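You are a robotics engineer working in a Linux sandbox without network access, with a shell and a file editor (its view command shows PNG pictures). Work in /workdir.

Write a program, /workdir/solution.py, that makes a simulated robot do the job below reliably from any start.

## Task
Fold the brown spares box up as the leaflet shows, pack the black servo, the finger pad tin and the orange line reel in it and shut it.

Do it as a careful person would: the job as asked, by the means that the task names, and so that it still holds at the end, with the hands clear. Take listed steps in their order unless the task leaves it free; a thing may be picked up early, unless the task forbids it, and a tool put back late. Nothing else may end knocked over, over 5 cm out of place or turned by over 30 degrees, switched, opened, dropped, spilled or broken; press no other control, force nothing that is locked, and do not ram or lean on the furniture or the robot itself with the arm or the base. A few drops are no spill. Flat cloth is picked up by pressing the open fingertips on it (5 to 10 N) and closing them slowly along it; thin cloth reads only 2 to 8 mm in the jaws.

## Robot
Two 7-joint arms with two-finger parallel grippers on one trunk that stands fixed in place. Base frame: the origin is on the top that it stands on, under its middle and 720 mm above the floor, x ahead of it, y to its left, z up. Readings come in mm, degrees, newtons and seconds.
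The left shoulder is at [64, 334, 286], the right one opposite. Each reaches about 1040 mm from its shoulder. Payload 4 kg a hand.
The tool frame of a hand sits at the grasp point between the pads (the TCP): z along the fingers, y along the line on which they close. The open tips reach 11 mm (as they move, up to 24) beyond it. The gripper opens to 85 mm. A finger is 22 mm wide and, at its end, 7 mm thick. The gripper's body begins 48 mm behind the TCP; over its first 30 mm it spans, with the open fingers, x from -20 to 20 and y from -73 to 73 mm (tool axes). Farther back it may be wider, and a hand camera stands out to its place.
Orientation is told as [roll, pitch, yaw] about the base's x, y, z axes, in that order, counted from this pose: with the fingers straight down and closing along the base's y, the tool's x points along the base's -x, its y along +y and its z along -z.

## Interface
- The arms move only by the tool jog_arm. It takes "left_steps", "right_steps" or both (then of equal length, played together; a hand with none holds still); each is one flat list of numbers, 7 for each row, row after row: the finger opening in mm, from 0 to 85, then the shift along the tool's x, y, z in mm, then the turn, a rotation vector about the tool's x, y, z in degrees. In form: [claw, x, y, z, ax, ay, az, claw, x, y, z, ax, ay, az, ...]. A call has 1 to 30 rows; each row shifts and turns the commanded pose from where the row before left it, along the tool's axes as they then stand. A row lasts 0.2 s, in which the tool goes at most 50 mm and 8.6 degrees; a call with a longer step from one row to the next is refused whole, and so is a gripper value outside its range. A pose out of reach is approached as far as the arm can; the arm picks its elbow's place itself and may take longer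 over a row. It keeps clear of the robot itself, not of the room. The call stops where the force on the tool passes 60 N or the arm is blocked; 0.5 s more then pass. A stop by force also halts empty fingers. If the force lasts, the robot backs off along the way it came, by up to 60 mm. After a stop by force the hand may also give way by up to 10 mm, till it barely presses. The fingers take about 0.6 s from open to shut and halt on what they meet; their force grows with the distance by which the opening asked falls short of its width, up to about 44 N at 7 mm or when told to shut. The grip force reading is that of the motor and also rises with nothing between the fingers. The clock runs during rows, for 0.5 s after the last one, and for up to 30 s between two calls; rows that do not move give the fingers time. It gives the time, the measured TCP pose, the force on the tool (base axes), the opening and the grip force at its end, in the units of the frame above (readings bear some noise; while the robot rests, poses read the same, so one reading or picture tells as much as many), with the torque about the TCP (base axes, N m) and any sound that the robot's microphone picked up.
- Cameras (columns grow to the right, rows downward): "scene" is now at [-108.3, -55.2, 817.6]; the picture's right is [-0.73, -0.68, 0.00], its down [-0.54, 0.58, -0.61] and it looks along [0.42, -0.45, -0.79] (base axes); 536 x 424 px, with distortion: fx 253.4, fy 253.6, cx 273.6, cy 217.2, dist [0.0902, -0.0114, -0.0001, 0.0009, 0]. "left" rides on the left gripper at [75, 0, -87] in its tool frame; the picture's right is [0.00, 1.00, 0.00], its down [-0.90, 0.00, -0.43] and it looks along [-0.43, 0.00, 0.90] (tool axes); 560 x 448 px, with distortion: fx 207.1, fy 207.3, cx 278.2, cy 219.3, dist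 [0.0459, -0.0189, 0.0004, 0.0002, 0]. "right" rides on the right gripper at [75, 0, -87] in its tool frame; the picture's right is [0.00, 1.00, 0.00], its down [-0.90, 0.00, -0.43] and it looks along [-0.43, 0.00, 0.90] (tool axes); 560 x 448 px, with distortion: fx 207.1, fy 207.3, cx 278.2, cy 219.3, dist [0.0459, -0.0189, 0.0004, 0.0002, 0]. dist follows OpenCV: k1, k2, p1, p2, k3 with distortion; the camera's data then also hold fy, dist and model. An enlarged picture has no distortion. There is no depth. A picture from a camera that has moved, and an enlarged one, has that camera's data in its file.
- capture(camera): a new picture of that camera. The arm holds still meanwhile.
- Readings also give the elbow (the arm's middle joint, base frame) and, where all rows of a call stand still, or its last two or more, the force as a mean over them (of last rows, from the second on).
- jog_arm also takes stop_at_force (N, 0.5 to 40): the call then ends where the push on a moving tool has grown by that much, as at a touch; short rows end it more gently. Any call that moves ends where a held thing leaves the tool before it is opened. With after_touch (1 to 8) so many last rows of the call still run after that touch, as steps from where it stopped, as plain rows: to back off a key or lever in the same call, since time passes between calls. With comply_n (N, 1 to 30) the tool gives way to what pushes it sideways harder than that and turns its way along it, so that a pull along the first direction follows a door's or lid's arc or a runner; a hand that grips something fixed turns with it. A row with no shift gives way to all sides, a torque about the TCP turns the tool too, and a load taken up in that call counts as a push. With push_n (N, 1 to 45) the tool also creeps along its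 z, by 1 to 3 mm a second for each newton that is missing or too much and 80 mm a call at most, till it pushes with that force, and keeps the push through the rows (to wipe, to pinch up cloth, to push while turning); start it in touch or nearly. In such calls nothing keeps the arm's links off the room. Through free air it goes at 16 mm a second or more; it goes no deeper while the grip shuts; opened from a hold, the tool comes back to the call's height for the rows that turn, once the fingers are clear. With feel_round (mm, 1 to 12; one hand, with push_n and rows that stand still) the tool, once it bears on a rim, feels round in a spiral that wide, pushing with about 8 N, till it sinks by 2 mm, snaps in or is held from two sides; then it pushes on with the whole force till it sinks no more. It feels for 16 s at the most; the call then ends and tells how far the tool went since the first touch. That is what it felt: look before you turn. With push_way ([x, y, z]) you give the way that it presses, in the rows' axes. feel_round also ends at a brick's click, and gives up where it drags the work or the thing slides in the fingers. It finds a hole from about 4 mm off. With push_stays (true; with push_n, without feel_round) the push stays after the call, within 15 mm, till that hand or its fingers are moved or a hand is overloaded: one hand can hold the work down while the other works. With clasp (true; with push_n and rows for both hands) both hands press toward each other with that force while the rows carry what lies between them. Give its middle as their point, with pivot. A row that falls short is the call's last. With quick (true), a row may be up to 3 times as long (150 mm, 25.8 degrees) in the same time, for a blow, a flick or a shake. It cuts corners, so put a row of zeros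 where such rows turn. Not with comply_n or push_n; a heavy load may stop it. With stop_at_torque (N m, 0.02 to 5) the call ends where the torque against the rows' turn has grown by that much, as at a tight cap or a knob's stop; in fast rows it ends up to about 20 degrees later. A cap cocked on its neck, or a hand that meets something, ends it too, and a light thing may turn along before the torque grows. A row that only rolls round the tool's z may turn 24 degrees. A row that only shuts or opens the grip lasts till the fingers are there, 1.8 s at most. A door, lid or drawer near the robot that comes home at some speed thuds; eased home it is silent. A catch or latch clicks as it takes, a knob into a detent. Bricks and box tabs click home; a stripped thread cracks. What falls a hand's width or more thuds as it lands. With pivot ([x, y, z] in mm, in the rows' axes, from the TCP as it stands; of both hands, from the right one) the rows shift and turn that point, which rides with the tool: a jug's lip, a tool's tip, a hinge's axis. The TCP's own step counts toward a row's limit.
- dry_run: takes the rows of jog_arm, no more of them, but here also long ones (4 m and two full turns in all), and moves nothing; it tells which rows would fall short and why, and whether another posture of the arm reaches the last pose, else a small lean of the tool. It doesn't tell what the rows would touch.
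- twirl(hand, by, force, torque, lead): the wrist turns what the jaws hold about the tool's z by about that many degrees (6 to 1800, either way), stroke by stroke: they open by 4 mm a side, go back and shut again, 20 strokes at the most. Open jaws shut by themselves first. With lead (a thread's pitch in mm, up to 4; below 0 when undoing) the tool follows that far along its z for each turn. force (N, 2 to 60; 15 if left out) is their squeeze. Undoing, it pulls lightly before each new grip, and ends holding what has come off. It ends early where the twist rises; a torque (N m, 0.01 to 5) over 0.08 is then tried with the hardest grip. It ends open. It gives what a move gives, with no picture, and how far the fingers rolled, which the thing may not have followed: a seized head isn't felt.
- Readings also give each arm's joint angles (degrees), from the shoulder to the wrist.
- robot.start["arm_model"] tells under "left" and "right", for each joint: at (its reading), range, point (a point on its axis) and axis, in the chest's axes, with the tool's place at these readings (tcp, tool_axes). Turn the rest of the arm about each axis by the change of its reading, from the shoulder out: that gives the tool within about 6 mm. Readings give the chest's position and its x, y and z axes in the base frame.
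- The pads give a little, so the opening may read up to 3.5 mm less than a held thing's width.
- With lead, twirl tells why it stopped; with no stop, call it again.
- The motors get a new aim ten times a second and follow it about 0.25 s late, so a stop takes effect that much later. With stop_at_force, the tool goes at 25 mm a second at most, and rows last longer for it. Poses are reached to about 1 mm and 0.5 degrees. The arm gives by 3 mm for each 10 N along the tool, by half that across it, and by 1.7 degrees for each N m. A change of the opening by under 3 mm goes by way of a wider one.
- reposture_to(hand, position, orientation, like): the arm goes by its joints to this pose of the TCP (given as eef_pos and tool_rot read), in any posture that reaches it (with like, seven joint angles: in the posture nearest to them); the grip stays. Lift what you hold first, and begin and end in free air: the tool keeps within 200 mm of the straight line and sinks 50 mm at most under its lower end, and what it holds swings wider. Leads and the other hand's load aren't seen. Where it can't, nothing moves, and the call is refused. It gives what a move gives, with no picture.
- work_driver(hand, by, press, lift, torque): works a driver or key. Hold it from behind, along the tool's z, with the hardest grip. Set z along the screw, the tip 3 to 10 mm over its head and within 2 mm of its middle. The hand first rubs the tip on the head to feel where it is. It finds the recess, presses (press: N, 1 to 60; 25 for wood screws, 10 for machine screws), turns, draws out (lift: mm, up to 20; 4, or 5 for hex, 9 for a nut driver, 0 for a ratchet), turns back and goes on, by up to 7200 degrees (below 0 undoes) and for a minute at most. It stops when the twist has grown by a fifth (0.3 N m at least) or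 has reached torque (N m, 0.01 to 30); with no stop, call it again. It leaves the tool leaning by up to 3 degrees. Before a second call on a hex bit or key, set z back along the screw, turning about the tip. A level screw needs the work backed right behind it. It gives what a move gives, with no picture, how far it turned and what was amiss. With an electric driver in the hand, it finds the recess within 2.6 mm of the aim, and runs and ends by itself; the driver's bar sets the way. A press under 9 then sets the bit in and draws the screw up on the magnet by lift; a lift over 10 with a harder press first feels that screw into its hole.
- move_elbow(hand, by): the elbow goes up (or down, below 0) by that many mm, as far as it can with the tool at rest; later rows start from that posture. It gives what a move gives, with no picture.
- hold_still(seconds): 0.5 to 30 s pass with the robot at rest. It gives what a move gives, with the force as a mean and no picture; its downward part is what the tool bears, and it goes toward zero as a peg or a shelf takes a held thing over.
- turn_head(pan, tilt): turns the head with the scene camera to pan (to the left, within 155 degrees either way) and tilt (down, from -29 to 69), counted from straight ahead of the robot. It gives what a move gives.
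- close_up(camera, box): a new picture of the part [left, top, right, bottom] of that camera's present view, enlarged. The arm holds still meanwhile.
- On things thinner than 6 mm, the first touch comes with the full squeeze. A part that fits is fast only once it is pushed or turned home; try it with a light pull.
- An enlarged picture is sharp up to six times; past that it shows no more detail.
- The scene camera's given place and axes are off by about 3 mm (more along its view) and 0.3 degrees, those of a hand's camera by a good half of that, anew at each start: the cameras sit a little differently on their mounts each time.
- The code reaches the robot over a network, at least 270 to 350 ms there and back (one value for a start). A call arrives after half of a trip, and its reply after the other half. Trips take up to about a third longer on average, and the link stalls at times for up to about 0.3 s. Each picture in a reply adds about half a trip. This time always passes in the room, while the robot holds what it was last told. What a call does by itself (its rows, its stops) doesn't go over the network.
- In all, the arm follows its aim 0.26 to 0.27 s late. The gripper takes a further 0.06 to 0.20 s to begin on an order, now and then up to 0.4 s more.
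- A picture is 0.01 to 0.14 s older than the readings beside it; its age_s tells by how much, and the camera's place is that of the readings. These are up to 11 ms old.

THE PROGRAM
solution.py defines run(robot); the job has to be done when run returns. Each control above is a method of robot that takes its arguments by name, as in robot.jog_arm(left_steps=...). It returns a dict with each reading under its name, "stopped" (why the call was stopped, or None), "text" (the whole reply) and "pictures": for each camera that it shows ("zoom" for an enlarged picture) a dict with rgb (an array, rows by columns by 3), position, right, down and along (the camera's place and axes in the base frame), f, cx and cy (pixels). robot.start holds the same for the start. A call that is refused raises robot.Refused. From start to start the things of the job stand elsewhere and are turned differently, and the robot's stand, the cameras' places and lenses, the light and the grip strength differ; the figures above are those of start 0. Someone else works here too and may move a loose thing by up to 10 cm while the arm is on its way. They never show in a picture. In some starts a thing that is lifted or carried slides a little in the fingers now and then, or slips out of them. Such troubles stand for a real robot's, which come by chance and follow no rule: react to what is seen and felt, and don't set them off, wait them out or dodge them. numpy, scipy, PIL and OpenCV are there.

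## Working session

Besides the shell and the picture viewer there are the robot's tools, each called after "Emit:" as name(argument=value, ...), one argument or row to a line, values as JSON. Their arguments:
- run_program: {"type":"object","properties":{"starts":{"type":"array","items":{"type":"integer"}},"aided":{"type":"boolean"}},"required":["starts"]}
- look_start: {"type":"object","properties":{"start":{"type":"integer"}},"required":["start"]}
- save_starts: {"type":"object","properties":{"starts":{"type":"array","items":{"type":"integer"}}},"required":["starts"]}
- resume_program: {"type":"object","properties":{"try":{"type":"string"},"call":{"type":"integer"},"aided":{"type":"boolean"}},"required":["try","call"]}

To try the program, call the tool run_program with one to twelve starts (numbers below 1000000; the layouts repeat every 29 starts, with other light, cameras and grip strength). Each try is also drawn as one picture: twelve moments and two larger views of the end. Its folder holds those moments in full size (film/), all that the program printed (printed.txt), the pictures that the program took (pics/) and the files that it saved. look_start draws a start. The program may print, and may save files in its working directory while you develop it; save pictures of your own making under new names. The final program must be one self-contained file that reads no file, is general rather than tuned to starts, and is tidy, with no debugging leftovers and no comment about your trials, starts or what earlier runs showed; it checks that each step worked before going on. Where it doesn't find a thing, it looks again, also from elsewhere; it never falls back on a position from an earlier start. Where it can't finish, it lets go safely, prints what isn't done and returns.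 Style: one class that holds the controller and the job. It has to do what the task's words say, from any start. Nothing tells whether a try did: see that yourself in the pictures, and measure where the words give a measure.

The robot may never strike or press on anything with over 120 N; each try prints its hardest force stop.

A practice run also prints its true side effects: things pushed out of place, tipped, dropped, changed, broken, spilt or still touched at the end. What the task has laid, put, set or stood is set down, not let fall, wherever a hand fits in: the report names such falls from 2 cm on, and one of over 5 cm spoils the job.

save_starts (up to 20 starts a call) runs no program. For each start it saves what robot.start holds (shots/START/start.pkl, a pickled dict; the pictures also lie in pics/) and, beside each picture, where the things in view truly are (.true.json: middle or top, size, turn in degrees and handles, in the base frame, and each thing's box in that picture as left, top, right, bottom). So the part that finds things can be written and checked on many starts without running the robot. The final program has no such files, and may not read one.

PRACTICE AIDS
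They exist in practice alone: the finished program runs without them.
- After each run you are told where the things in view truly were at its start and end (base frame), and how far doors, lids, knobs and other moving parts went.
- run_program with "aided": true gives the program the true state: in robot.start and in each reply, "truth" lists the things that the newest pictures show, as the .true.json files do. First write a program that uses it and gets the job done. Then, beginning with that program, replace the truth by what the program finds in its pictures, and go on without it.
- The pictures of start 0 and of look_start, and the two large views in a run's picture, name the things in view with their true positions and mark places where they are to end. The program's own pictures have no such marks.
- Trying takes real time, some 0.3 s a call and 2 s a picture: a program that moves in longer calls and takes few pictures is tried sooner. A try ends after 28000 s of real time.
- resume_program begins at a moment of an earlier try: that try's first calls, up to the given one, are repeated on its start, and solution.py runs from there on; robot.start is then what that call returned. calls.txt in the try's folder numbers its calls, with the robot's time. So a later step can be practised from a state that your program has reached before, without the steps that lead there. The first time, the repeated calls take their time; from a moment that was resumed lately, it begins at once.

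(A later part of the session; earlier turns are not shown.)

```bash
cd /workdir; cat src/d_see.py
```

```text
    # ------------------------------------------------------------------ seeing

    def view(self, picture):
        """A picture freed of distortion, as its projection and masks of the kinds of colour.

        Colours are judged against the green of the table. What the robot hides is left out.
        """
        lens = np.array([(picture["f"], 0, picture["cx"]), (0, picture.get("fy", picture["f"]), picture["cy"]), (0, 0, 1)])
        rgb = cv2.GaussianBlur(picture["rgb"].astype(np.float32), (0, 0), .7) + 4
        rgb = cv2.undistort(rgb, lens, vec(*picture.get("dist", (0,) * 5)))
        seen = cv2.erode((rgb.min(-1) > 3.9).astype(np.uint8), np.ones((3, 3), np.uint8))
        rgb = np.maximum(rgb, 4)
        a, b = np.log(rgb[..., 1] / rgb[..., 0]), np.log(rgb[..., 1] / rgb[..., 2])
        green = (a > .18) & (a < .55) & (b > .1) & (rgb[..., 1] > 45)
        a0, b0, g0 = [np.median(c[green]) for c in (a, b, rgb[..., 1])] if green.sum() > 2000 else (.33, .25, 100)
        a, b, light = a - a0, b - b0, rgb.max(-1) / g0
        view = dict(eye=vec(*picture["position"]), matrix=lens @ [picture["right"], picture["down"], picture["along"]])
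        view["seen"], view["table"] = seen, (np.abs(a) < .15) & (np.abs(b) < .15) & (light > .25) & (seen > 0)
        seen[self.silhouette(view, self.finger_shapes()) > 0] = 0
        for centre, radius in self.robot_balls():
            u, v, depth = self.project(view, centre)
            if depth > radius + 15 and np.hypot(u - lens[0, 2], v - lens[1, 2]) < 3 * lens[0, 0]:
                stretch = np.linalg.norm(centre - view["eye"]) / depth
                cv2.circle(seen, (int(u), int(v)), int(lens[0, 0] * radius * stretch / depth), 0, -1)
        seen = seen > 0
        card = np.clip(-(a + .25) / .12, -1, 1) * (seen & (a > -.72) & (a < .2) & (b > -.13) & (b < .4) & (light > .1))
        view.update(seen=seen, card=card, green=seen & (a > -.15), ground=view["table"] | (card > .9) & (b > 0) & (a > -.62),
                    white=seen & (np.abs(a + .32) < .12) & (b < -.06) & (b > -.35) & (light > .7),
                    orange=seen * (b > -.05) * np.clip(-(a + .56) / .1, 0, 1), purple=seen & (a < -.3) & (b < -.42))
        return view

    def finger_shapes(self):
        """Convex bodies that cover the fingers as they stand."""
        bodies = []
        for hand in HANDS:
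            (p, R), half = self.pose(hand), self.reply[hand + "_gripper_width"] / 2
            tip = finger_reach(2 * half)
            cuts = [(13, half - 2, half + 9, tip + 1), (14, half - 2, half + 13, tip - 30),
                    (13, half - 2, half + 24, tip - 33), (25, 0, 80, -72)]
            cuts = np.array([[(x, y, z) for x in (-a, a) for y in (b, c)] for a, b, c, z in cuts]).reshape(2, 8, 3)
            bodies += [p + body * (1, side, 1) @ R.T for body in cuts for side in (-1, 1)]
        return bodies

    def robot_balls(self):
        """Middles and radii of balls that cover the trunk, and the arms down to the fingers."""
        bars, balls = self.posts[:-1], []
        for hand in HANDS:
            p, R = self.pose(hand)
            elbow = vec(*self.reply[hand + "_elbow"])
            bars += [(self.shoulder[hand], elbow, 62), (elbow, p - WRIST_TO_TCP * R[:, 2], 54)]
            balls += zip(self.hand_balls(p, R)[8:], HAND_BALLS[8:, 3] + 2)
        return balls + [(centre, radius) for a, b, radius in bars for centre in np.linspace(a, b, 24)]

    def look(self, *cameras):
        views = [self.view(self.call("capture", camera=camera)["pictures"][camera]) for camera in cameras]
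        return [self.crop(view) for view in views] if self.leaflet else views

    def crop(self, view):
        """Leaves out of a view what lies beyond the table's walls, and the leaflet."""
        grid = self.table_grid(0.0, 20.0)
        top = self.silhouette(view, [grid[self.table_gaps(grid).min(-1) > 5]])
        leaflet = np.concatenate(self.leaflet_shape(vec(*self.leaflet[0][:2], heading_of(self.leaflet[1]))))
        middle = leaflet.mean(0)
        free = top > self.silhouette(view, [leaflet + 22 * unit(leaflet - middle)])
        return {key: value * free if np.shape(value) == free.shape else value for key, value in view.items()}

    @staticmethod
    def project(view, points):
        """Pixel columns, rows and depths of base frame points."""
        u, v, depth = np.moveaxis((points - view["eye"]) @ view["matrix"].T, -1, 0)
        return u / np.maximum(depth, 1), v / np.maximum(depth, 1), depth

    def sample(self, view, image, points):
        """Values of an image of this view at base frame points; zero outside it."""
        u, v, depth = self.project(view, points)
        rows, columns = image.shape
        inside = (depth > 1) & (u > 0) & (v > 0) & (u < columns - 1) & (v < rows - 1)
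        return image[np.clip(v + .5, 0, rows - 1).astype(int), np.clip(u + .5, 0, columns - 1).astype(int)] * inside

    def silhouette(self, view, bodies):
        """The mask of what these convex bodies, each a set of points, cover in a view."""
        mask = np.zeros(view["seen"].shape, np.uint8)
        u, v, depth = self.project(view, np.concatenate(bodies))
        pixels, first = (16 * np.c_[u, v]).astype(np.int32), 0
        for body in bodies:
            part = slice(first, first + len(body))
            ahead, first = pixels[part][depth[part] > 10], part.stop
            if len(ahead) > 2:
                cv2.fillConvexPoly(mask, cv2.convexHull(ahead), 1, shift=4)
        return mask

    def fit(self, views, scores, shape, start, strides, finest, doubt=lambda q: 0):
        """Finds the x, y, turn and further angles at which a shape covers most of what the scores favour.

        Gives them with that sum, and with the share of the covered scores that agree.
        """
        scores = [score.astype(np.float32) for score in scores]
        moves = [m for m in itertools.product((-1, 0, 1), repeat=3) if any(m)]
        moves = np.pad(sorted(moves, key=np.count_nonzero), ((0, 0), (0, len(start) - 3)))
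        moves = np.r_[moves, np.eye(len(start))[3:], -np.eye(len(start))[3:]] * strides

        def covered(q, images):
            bodies = shape(q)
            masks = [self.silhouette(view, bodies) for view in views]
            return sum(cv2.mean(image, mask)[0] * cv2.countNonZero(mask) for image, mask in zip(images, masks))

        q, best, scale = start, covered(start, scores) - doubt(start), 1.0
        while scale >= finest:
            before = best
            for move in moves * scale:
                while True:
                    worth = covered(q + move, scores) - doubt(q + move)
                    if worth <= best + .5:
                        break
                    q, best = q + move, worth
            scale = scale if best > before + 5 / scale ** .5 else scale / 2
        return q, best, covered(q, scores) / max(covered(q, [np.abs(score) for score in scores]), 1)

    def table_grid(self, height, spacing=8.0):
        return np.stack(np.broadcast_arrays(np.arange(-500, 1250, spacing)[:, None], np.arange(-1150, 1150, spacing), height), -1)

    def find_table(self, views):
        """The table top as four edges (outward normal, offset), the long one at the robot last."""
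        grid = self.table_grid(0.0)
        top = np.any([self.sample(view, view["table"], grid) for view in views], 0)
        top = cv2.morphologyEx(top.astype(np.uint8), cv2.MORPH_OPEN, np.ones((5, 5), np.uint8))
        count, labels, stats, _ = cv2.connectedComponentsWithStats(top)
        points = grid[np.isin(labels, [i for i in range(1, count) if stats[i, 4] > 400])][:, :2]
        if len(points) < 2000:
            raise Setback("the table top was not seen")
        angles = np.radians(np.arange(0, 90, .5))[:, None] + np.arange(4) * np.pi / 2
        normals = np.stack([np.cos(angles), np.sin(angles)], -1)
        offsets = np.percentile(normals @ points[::3].T, 99.7, axis=-1) + 4
        best = np.argmin((offsets[:, 0] + offsets[:, 2]) * (offsets[:, 1] + offsets[:, 3]))
        edges = np.c_[normals[best], offsets[best]]
        front = np.argmin(edges[:, 2] + 3 * (edges[:, 2] + np.roll(edges[:, 2], 2)))
        self.table = np.roll(edges, 3 - front, 0)

    def densest(self, views, images, height, size, spacing=8.0):
        """The spot over the table around which these images of the views hold most, and their share there."""
        grid = self.table_grid(height, spacing)
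        found = [self.sample(view, image.astype(np.float32), grid) for view, image in zip(views, images)]
        found = np.max(found, 0).clip(0) + np.min(found, 0).clip(None, 0)
        found = cv2.GaussianBlur(found * (self.table_gaps(grid).min(-1) > 0) * (self.trunk_gap(grid * (1, 1, 0)) > 20), (0, 0), size / spacing / 3)
        return grid.reshape(-1, 3)[np.argmax(found)] * (1, 1, 0), found.max()

    @staticmethod
    def placed(bodies, q):
        """Bodies shifted and turned to a place given as x, y and turn."""
        c, s = np.cos(np.radians(q[2])), np.sin(np.radians(q[2]))
        return [body @ ((c, s, 0), (-s, c, 0), (0, 0, 1)) + (q[0], q[1], 0) for body in bodies]

    def leaflet_shape(self, q):
        half, foot, lean, top = LEAFLET
        faces = [np.array([(x, side * foot * (1 - t) + lean * t, top * t) for x in np.linspace(-half, half, 6) for t in (0, .5, 1)])
                 for side in (-1, 1)]
        return self.placed(faces, q)

    def find_leaflet(self, views):
        spot = self.densest(views, [view["white"] for view in views], 130.0, 250)[0]
        scores = [view["white"] * 1.0 - view["green"] for view in views]
        fits = [self.fit(views, scores, self.leaflet_shape, vec(*spot[:2], yaw), (48, 48, 12), .25) for yaw in range(0, 360, 45)]
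        q, _, agreed = self.fit(views, scores, self.leaflet_shape, max(fits, key=lambda f: f[1])[0], (12, 12, 3), .1)
        if agreed < .7:
            raise Setback("the leaflet was not seen")
        self.leaflet = vec(*q[:2], 0), turn(Z, q[2])

    def box_shape(self, q, angles):
        """The panels as sets of points, with the middle of the blank at a slide place."""
        key = tuple(angles.items())
        if key != self.shaped[0]:
            frames = self.panel_frames(angles)
            self.shaped = key, [PANEL_POINTS[name] @ R.T + t - 85 * Y for name, (R, t) in frames.items()]
        return self.placed(self.shaped[1], q)

    def fit_box(self, views, start, angles, stride, finest):
        """Fits the box's place and, in fine strides, the panels that may sag; gives the sum, both and the agreeing share."""
        locked = TRAY if "front wall" in self.done else ()
        loose = [name for name in angles if name not in locked and stride < 10]
        scores, begun = [view["card"] for view in views], vec(*start, *(angles[name] for name in loose))

        def bent(q):
            return {**angles, **dict(zip(loose, q[3:]))}

        q, worth, _ = self.fit(views, scores, lambda q: self.box_shape(q, bent(q)), begun,
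                               stride * vec(1, 1, .25, *[1.5] * len(loose)), finest / stride,
                               lambda q: 2 * np.square(q - begun)[3:].sum())
        shape = self.box_shape(q, bent(q))
        masks = [self.silhouette(view, shape) for view in views]
        wrong = sum(np.clip(score * (1 - 2.0 * mask), 0, 1).sum() for score, mask in zip(scores, masks))
        return worth, q[:3], bent(q), 1 - wrong / max(sum(score.clip(0).sum() for score in scores), 1)

    def search_box(self, views, *known):
        """The rough slide place of the box, near the known ones or anywhere on the table."""
        spot = self.densest(views, [view["card"] > .5 for view in views], 0.0, 400)[0]
        starts = [*known, *(vec(*spot[:2], yaw) for yaw in range(0, 360, 45))]
        fits = [self.fit_box(views, q, angles, 48, 6) for q in starts for angles in self.guesses]
        return max(fits, key=lambda f: f[0])[1]

    def find_box(self, cameras):
        """Looks at the box and finds its place, and which of the guesses at its panels' angles fits best.

        Where the outline does not agree with the pictures, the head looks too and the search goes wider.
        """
        views, q = self.look(*cameras), self.as_slide(self.place)
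        for least in (.975, .94, .88):
            if least == .94:
                q = self.fit_box(views, q, self.guesses[0], 24, 3)[1]
            if least == .88:
                self.face(self.place[0])
                views += self.look("scene")
                q = self.search_box(views, q)
            fits = [self.fit_box(views, q, angles, 4, .5) for angles in self.guesses]
            best = int(np.argmax([fit[0] for fit in fits]))
            _, q, angles, agreed = fits[best]
            if agreed > least:
                self.relocate(q)
                self.angles, self.guesses = angles, [self.guesses[best]]
                return
        raise Setback("the box was not seen")

    def relocate(self, q):
        """Takes a slide place as the place of the box; what is packed has gone with it."""
        origin, axes = self.from_slide(q)
        for name in filter(self.is_packed, self.items):
            (centre, yaw), turned = self.items[name], axes @ self.place[1].T
            self.items[name] = origin + turned @ (centre - self.place[0]), yaw + heading_of(turned)
        self.place = origin, axes

    def face(self, point):
        """Turns the head toward a point on the table."""
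        x, y, z = point - self.head
        self.call("turn_head", pan=float(np.clip(np.degrees(np.arctan2(y, x)), -120, 120)),
                  tilt=float(np.clip(np.degrees(np.arctan2(-z, np.hypot(x, y))), 35, 62)))

    def item_shape(self, name, q, level):
        radius, height = ITEMS[name][1:]
        if name == SERVO:
            outlines = [[(x, y) for x in (-a, a) for y in (b, c)] for a, b, c in SERVO_BLOCKS]
        else:
            outlines = [[(radius * np.cos(a), radius * np.sin(a)) for a in np.arange(16) * np.pi / 8]]
        return self.placed([np.array([(x, y, level + z) for x, y in outline for z in (0, height)]) for outline in outlines], q)

    def spot_item(self, name, views):
        """Finds a thing roughly, by its colour; tells whether it was seen."""
        colour, enough = ITEM_COLOURS[name]
        marks = [view[colour] - 3.0 * (view["orange"] + view["purple"]) * (name == TIN) for view in views]
        spot, share = self.densest(views, marks, ITEMS[name][2], 45, 4.0)
        if share > enough:
            self.items[name] = spot + CARD * self.on_card(spot) * Z, self.items.get(name, (None, 0.0))[1]
        return share > enough

    def find_item(self, name, views):
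        """Finds a thing in close views and fits its outline; tells whether it was seen."""
        if not self.spot_item(name, views):
            return False
        spot = self.items[name][0]
        scores = [(view["seen"] & ~view["ground"]) * 1.0 - view["ground"] for view in views]
        fits = [self.fit(views, scores, lambda q: self.item_shape(name, q, spot[2]), vec(*spot[:2], yaw),
                         (4, 4, 12 * (name == SERVO)), .1) for yaw in (range(0, 360, 45) if name == SERVO else [0])]
        q, _, agreed = max(fits, key=lambda f: f[1])
        if agreed > .6 and np.linalg.norm(q[:2] - spot[:2]) < 28:
            self.items[name] = vec(*q[:2], spot[2]), q[2]
        return True

    def on_card(self, spot):
        x, y, _ = (spot - self.place[0]) @ self.place[1]
        return abs(x) < 92 and -97 < y < 329

    def lookout(self, views):
        """The hand and the pose from which to see most of the table that these views do not show well."""
        grid = self.table_grid(10.0, 40.0)
        grid = grid[(self.table_gaps(grid).min(-1) > 20) & (self.leaflet_gap(grid) > 0)]
        shown = [self.sample(view, view["seen"], grid) * np.interp(np.linalg.norm(grid - view["eye"], axis=1), (450, 700), (1, .85))
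                 for view in views]
        q = np.array(list(itertools.product(np.arange(-120, 121, 20), (300, 420, 540), (290, 400), [0], [0], [0])), float)
        best = []
        for hand in HANDS:
            p, R = self.from_polar(hand, q)
            gain = np.exp(-(np.linalg.norm((p[:, None] - grid)[..., :2], axis=-1) / 220) ** 2) @ (1 - np.max(shown, 0))
            gain *= self.air_gap(hand, p, R, self.aim[hand].width, self.aim[OTHER[hand]]) > 15
            best.append((gain.max(), hand, Aim(p[np.argmax(gain)], R[np.argmax(gain)], self.aim[hand].width)))
        return max(best, key=lambda entry: entry[0])[1:]

    def seek_items(self, views):
        """Looks for the things whose places are not known, from ever other places."""
        for _ in range(7):
            missing = [name for name in ITEMS if name not in self.items and not self.spot_item(name, views)]
            if not missing:
                return
            hand, aim = self.lookout(views)
            self.bring({hand: aim})
            self.face(aim.p * (1, 1, 0))
            views = views + self.look(hand, "scene")
        raise Setback(f"the {missing[0]} was not seen")
```

```bash
cd /workdir; cat src/g_drag.py src/g_place.py; tail -25 runs/049*/log.txt
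```

```text
    # ------------------------------------------------------------------ sliding the blank

    @staticmethod
    def as_slide(place):
        """A place of the box as x and y of the middle of the blank, and its turn."""
        origin, axes = place
        return vec(*(origin + 85 * axes[:, 1])[:2], heading_of(axes))

    @staticmethod
    def from_slide(q):
        axes = turn(Z, q[..., 2].ravel()).reshape(*q.shape[:-1], 3, 3)
        return q * (1, 1, 0) - 85 * axes[..., 1], axes

    def rim(self, angles, spacing=30):
        """Points along the edges of all panels, in the box frame."""
        points = []
        for name, (R, t) in self.panel_frames(angles).items():
            outline = np.array([(x, y, CARD / 2) for x, y in PANELS[name][3]])
            for a, b in zip(outline, np.roll(outline, 1, 0)):
                points += list(np.linspace(a, b, int(np.linalg.norm(b - a) / spacing) + 1, endpoint=False) @ R.T + t)
        return np.array(points)

    def blank_gap(self, q, rim):
        """Least distance of the blank, at these slide places, from the leaflet, the table's edges and the trunk."""
        origin, axes = self.from_slide(q)
        points = origin[..., None, :] + rim @ np.swapaxes(axes, -1, -2)
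        trunk = np.where(rim[:, 2] > 5, self.trunk_gap(points) + 8, 99)
        edges = (self.table_gaps(points) + (0, 0, 0, 80)).min(-1)
        return np.minimum.reduce([self.leaflet_gap(points), edges, trunk]).min(-1)

    def slide_path(self, start, goal, done):
        """Slide places that lead the blank to its goal, clear of the room, and how much clearance they lack."""
        rim, t, rng = self.rim(self.angles_after(done), 45), np.linspace(0, 1, 25), np.random.default_rng(3)
        goal = vec(*goal[:2], start[2] + wrap(goal[2] - start[2]))
        ends = self.blank_gap(np.array([start, goal]), rim)
        rise = np.linalg.norm((goal - start) * (1, 1, 3)) / 8
        need = np.minimum.reduce([ends[0] - 2 + rise * t, ends[1] - 2 + rise * (1 - t), 0 * t + 25])
        bumps = np.stack([np.interp(t, (0, .25, .75, 1), weights) for weights in ((0, 1, 0, 0), (0, 0, 1, 0))], 1)
        line, bend = start + t[:, None] * (goal - start), np.zeros((1, 2, 3))
        for spread in (1, .5, .25, 0):
            q = line + bumps @ bend
            lack = np.maximum(need - self.blank_gap(q, rim), 0).max(1)
            k = np.argmin(lack + np.linalg.norm(np.diff(q, axis=1) * (1, 1, 3), axis=2).sum(1) / 25)
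            if lack[k] < 1:
                break
            noise = rng.normal(size=(60, 1, 3)) + .6 * rng.normal(size=(60, 2, 3))
            noise[0] = 0
            bend = bend[k] + spread * noise * (45, 45, 10 * bool(done))
        return q[k], lack[k]

    def handles(self):
        """Tool poses, in the box frame, that pinch a wall which stands up."""
        poses = []
        for name in ("right side", "left side"):
            if name in self.done:
                point, out = vec(*PANELS[name][1], 26), vec(*PANELS[name][2], 0)
                along = np.cross(Z, out)
                for station, flip, lean in itertools.product((-45, 0, 45), (90, -90), np.linspace(-42, 42, 7)):
                    R = self.tool_turn(np.degrees(np.arctan2(out[1], out[0])) + flip, lean * along[:2])
                    poses.append((point + (station - .5 * lean) * along - TIP[2] * R[:, 2], R, (lean / 20) ** 2))
        p, R, cost = map(np.array, zip(*poses))
        free = self.card_gap(self.hand_balls(p, R, 36), self.angles, ("right side", "left side")) > 0
        return p[free], R[free], cost[free]

    def slide_poses(self, hand, path):
        """Ways for a hand to take the blank along a path: by a wall, or by a fingertip while all is flat."""
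        origin, axes = self.from_slide(path)
        if self.done:
            p, R, cost = self.handles()
            return origin + np.einsum("kij,nj->nki", axes, p), axes @ R[:, None], cost
        spots = [(x, y, CARD) for x in (-50, 0, 50) for y in (-60, 0, 60, 190, 270)]
        ways = list(itertools.product(spots, (-90, 0, 90), (-40, -20, 0, 20, 40), (-25, 0, 25)))
        spot, style = np.array([way[0] for way in ways]), np.array([way[1:] for way in ways], float)
        at = origin + np.einsum("kij,nj->nki", axes, spot)
        span = at - self.shoulder[hand]
        bearing = np.degrees(np.arctan2(span[..., 1], span[..., 0]))
        R = turn(Z, bearing.ravel()).reshape(*bearing.shape, 3, 3) @ self.tool_turn(style[:, 0], style[:, 1:])[:, None]
        return at + self.tip_offset(R), R, (np.hypot(*style[:, 1:].T) / 12) ** 2 + np.abs(spot[:, 1] - 40) / 30

    def plan_slide(self, path):
        """The hand and its poses that take the blank farthest along a path in one go."""
        best = (0, None, None, None)
        for hand in HANDS:
            p, R, cost = self.slide_poses(hand, path)
            margin, alive = np.full(len(p), 30.0), np.arange(len(p))
            for k in range(len(path)):
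                balls, ease = self.arm_shape(hand, p[alive, k][:, None] + np.outer((0, 60), Z), R[alive, k][:, None], 30)
                margin[alive] = np.minimum(margin[alive], np.minimum(ease, self.room_gap(hand, balls)).min(1))
                alive = alive[margin[alive] > 5]
                if not len(alive):
                    break
                i = alive[np.argmax((margin - cost)[alive])]
                worth = 40 * k + margin[i] - cost[i] - np.linalg.norm(p[i, 0] - self.aim[hand].p) / 60
                if k and (best[1] is None or worth > best[0]):
                    best = (worth, hand, p[i, :k + 1], R[i, :k + 1])
        return best[1:]

    def slide(self, hand, p, R):
        """Takes hold of the blank and slides it through these poses; tells whether it was still there to take."""
        width, before = 36.0 if self.done else 0.0, self.place
        above, way = Aim(p[0] + 60 * Z, R[0], width), [Aim(*pose) for pose in zip(p, R)]
        goals = {hand: above}
        if min(self.arms_apart(hand, aim, self.aim[OTHER[hand]]) for aim in way) < 50 or self.aim[OTHER[hand]].p[2] < 150:
            goals[OTHER[hand]] = self.aside(OTHER[hand], above, *way)
        self.bring(goals)
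        self.find_box([hand])
        shift = self.place[0] + self.place[1] @ ((p[0] - before[0]) @ before[1]) - p[0]
        if np.linalg.norm(shift) > 15:
            return False
        way = [aim._replace(p=aim.p + shift * (1 - k / len(way)), step=20) for k, aim in enumerate(way)]
        if self.done:
            self.must_move({hand: [way[0]._replace(p=way[0].p + 50 * Z, width=width)] + [way[0]._replace(width=w) for w in (width, 16, 8)]})
            self.pinch(hand)
            self.must_move({hand: way[1:]})
            self.pinch(hand, width)
        else:
            self.must_move({hand: self.press(hand, way[0], 10)})
            down = self.aim[hand].p - way[0].p
            self.must_move({hand: [aim._replace(p=aim.p + down, step=14) for aim in way[1:]]})
        self.lift_off(hand)
        return True

    def slide_to(self, goal, names, later):
        """Slides the blank to a slide place, in as many goes as it takes till these steps can be done there."""
        for _ in range(10):
            now = self.as_slide(self.place)
            goal = vec(*goal[:2], goal[2] if self.done else now[2])
            near = self.travel(now, goal) < 9
            if near or self.travel(now, goal) < 60 and self.steps_at(now, self.done, 6.0)[0][:len(names)] == names:
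                self.clear_way([now[None]], later)
                return
            path = self.slide_path(now, goal, self.done)[0]
            self.clear_way([path], later)
            length = np.r_[0, np.cumsum(self.travel(path[:-1], path[1:]))]
            marks = np.linspace(0, length[-1], int(length[-1] / 24) + 2)
            path = np.stack([np.interp(marks, length, column) for column in path.T], 1)
            hand, p, R = self.plan_slide(path)
            if hand is None:
                break
            if self.slide(hand, p, R):
                self.relocate(path[len(p) - 1])
                self.find_box([hand])
        raise Setback("the blank could not be slid to where both hands reach it")

    # ------------------------------------------------------------------ choosing where to work

    def step_for(self, name, done):
        """The ways to do a step, with all the card standing that may stand by then."""
        key = name, bool(done)
        if key not in self.steps:
            stage = next(k for k, names in enumerate(STAGES) if name in names)
            angles = self.angles_after([other for names in STAGES[:stage + 1] for other in names if other != name and done])
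            build = {"front wall": self.front_step, "back wall": self.back_step, "lid": self.lid_step}
            self.steps[key] = build[name](angles) if name in build else (self.ear_step if "ear" in name else self.flap_step)(name, angles)
        return self.steps[key]

    @staticmethod
    def angles_after(done):
        """The angles at which the panels stand after these steps."""
        angles = {}
        for name in done:
            angles.update(FOLDED[name])
        return angles

    @staticmethod
    def next_steps(done):
        """The steps of which any may come next."""
        return next(([name for name in names if name not in done] for names in STAGES if set(names) - set(done)), [])

    def score_at(self, name, q, done):
        """How well a step can be done at a slide place; below zero it cannot."""
        key = (name, bool(done), *q.round(1))
        if key not in self.scores:
            rim = self.rim(self.angles_after(done + [name] * (name != "lid")), 60)
            free = self.blank_gap(q, rim[rim[:, 2] > 5]) > 8
            self.scores[key] = self.rate_step(self.step_for(name, done), self.from_slide(q), 0.0)[0] if free else -99.0
        return self.scores[key]

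    def steps_at(self, q, done, enough):
        """The steps that can be done in a row at a slide place, and the least of their scores."""
        names, least = [], 35.0
        while True:
            name = next((n for n in self.next_steps(done + names) if self.score_at(n, q, done + names) >= enough), None)
            if name is None:
                return names, least
            least = min(least, self.score_at(name, q, done + names))
            names.append(name)

    def candidates(self, now, done):
        """Slide places near both arms where the blank is clear of the room, the nearer ones likelier first.

        While all is flat the blank can only be shifted, not turned.
        """
        rng = np.random.default_rng(4)
        q = rng.uniform((40, -620, -180), (620, 480, 180), (40000 if done else 4000, 3))
        q[:, 2] = q[:, 2] if done else now[2]
        q = q[np.maximum(*(np.linalg.norm(q[:, :2] - s[:2], axis=1) for s in self.shoulder.values())) < 880]
        luck, rim = rng.uniform(.4, 1, len(q)), self.rim(self.angles_after(done), 60)
        for part in (rim[::13], rim[::4], rim):
            free = self.blank_gap(q, part) > 20
            q, luck = q[free], luck[free]
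        return q[np.argsort(self.travel(now, q) * luck)]

    @staticmethod
    def travel(a, b):
        """How far the blank's ends go between two slide places."""
        return np.hypot(np.linalg.norm((b - a)[..., :2], axis=-1), 3 * wrap((b - a)[..., 2]))

    def places(self, now, done):
        """Choices of where to do the next steps, the best first: the slide path to that place, and those steps."""
        found, rng, rim = [], np.random.default_rng(5), self.rim(self.angles_after(done), 60)

        def consider(q):
            for enough in (8.0, 1.0):
                names, least = self.steps_at(q, done, enough)
                if names:
                    travel = self.travel(now, q)
                    worth = 12 * len(names) + min(least, 20) - 40 * (least < 8) + min(self.blank_gap(q, rim), 40) / 5
                    found.append((worth - travel / 30 - 10 * (travel > 0), q, names))
                    found.sort(key=lambda entry: -entry[0])
                    return

        begun = len(self.scores)
        for q in [now, *self.candidates(now, done)]:
            consider(q)
            if found and len(self.scores) - begun > (450 if found[0][0] > 10 else 1200):
                break
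        for _ in range(40 if found else 0):
            q = found[rng.integers(min(3, len(found)))][1] + rng.normal(size=3) * (18, 18, 6 * bool(done))
            if self.blank_gap(q, rim) > 20:
                consider(q)
        offered = []
        for _, q, names in found[:8] + found[8::6]:
            if len(offered) < 3 and all(self.travel(q, other) > 250 for other in offered):
                path, lack = self.slide_path(now, q, done)
                if lack < 8:
                    offered.append(q)
                    yield path, names

    def plan_work(self, now, done, effort):
        """The slide paths and the steps at the end of each, for all that is left to do; None if there is no way."""
        if not self.next_steps(done):
            return []
        for path, names in self.places(now, done):
            rest = self.plan_work(path[-1], done + names, effort)
            if rest is not None:
                return [(path, names)] + rest
            if len(self.scores) > effort:
                break
        return None
170 419   box [ 434.1 -347.9   81.3] moved 46.0 err [-0.6  0.8] -0.7 
175 430   box [ 436.1 -349.4   81.4] moved 2.5 err [-1.6 -1.4] -0.6 
175 430 STEP FW 14 right at [  -3. -222.] -90 [-7, -1] hold [ 7. 77.] 179 [17, 5]
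176 436   . down: r tip[   0.5 -219.    -0.1] e[ 0 -1  4] F[-1  4  3] l tip[-0.2 76.4  5.4] e[-7 -4 34] F[ 6  7 31] | RFE81 LS74 LBE82 
177 438   . push: r tip[   0.4 -208.8    0.3] e[ 0 -6  7] F[-1 -9  4] l tip[-0.3 76.3  5.5] e[-11   1  34] F[ 1 10 30] |  
178 441   . pried: r tip[   0.1 -198.2   31.7] e[ 0 -9  8] F[ -1 -12   5] l tip[-0.3 76.3  5.5] e[-11   1  34] F[ 2 10 30] | IW21 WT18 
179 444   . seat: r tip[   0.3 -215.1    1.7] e[ 0 -1  1] F[0 0 1] l tip[-0.3 76.2  5.5] e[-10  -3  34] F[-1  6 28] | IW6 WT5 
180 451   . rolled: r tip[  0.5 -91.   67.8] e[ 0 -1  1] F[ 0 -2  3] l tip[-0.3 76.1  5.5] e[-10  -3  34] F[ 1  4 28] | RFE84 RS83 IW21 WT70 LFE88 FW62 
181 456   . over: r tip[  0.6 -56.   50.3] e[ 1 -6  8] F[ 0 -5 11] l tip[-0.3 76.1  5.5] e[-10  -3  34] F[ 0  6 29] | RFE102 RS88 IW19 WT76 LFE110 FW91 LS89 
   in must_move < home < roll_front < fold
183 460   . setback: a move ended early (out of reach): | RFE90 RS90 IW49 WT96 LFE90 FW88 
   in must_move < lift_off
184 463   . setback: a move ended early (out of reach): | RFE84 RS86 IW24 WT52 LFE84 FW49 LS84 | box [  1. -10.] 0.6  
END 462.6 ['left back ear'] 
```

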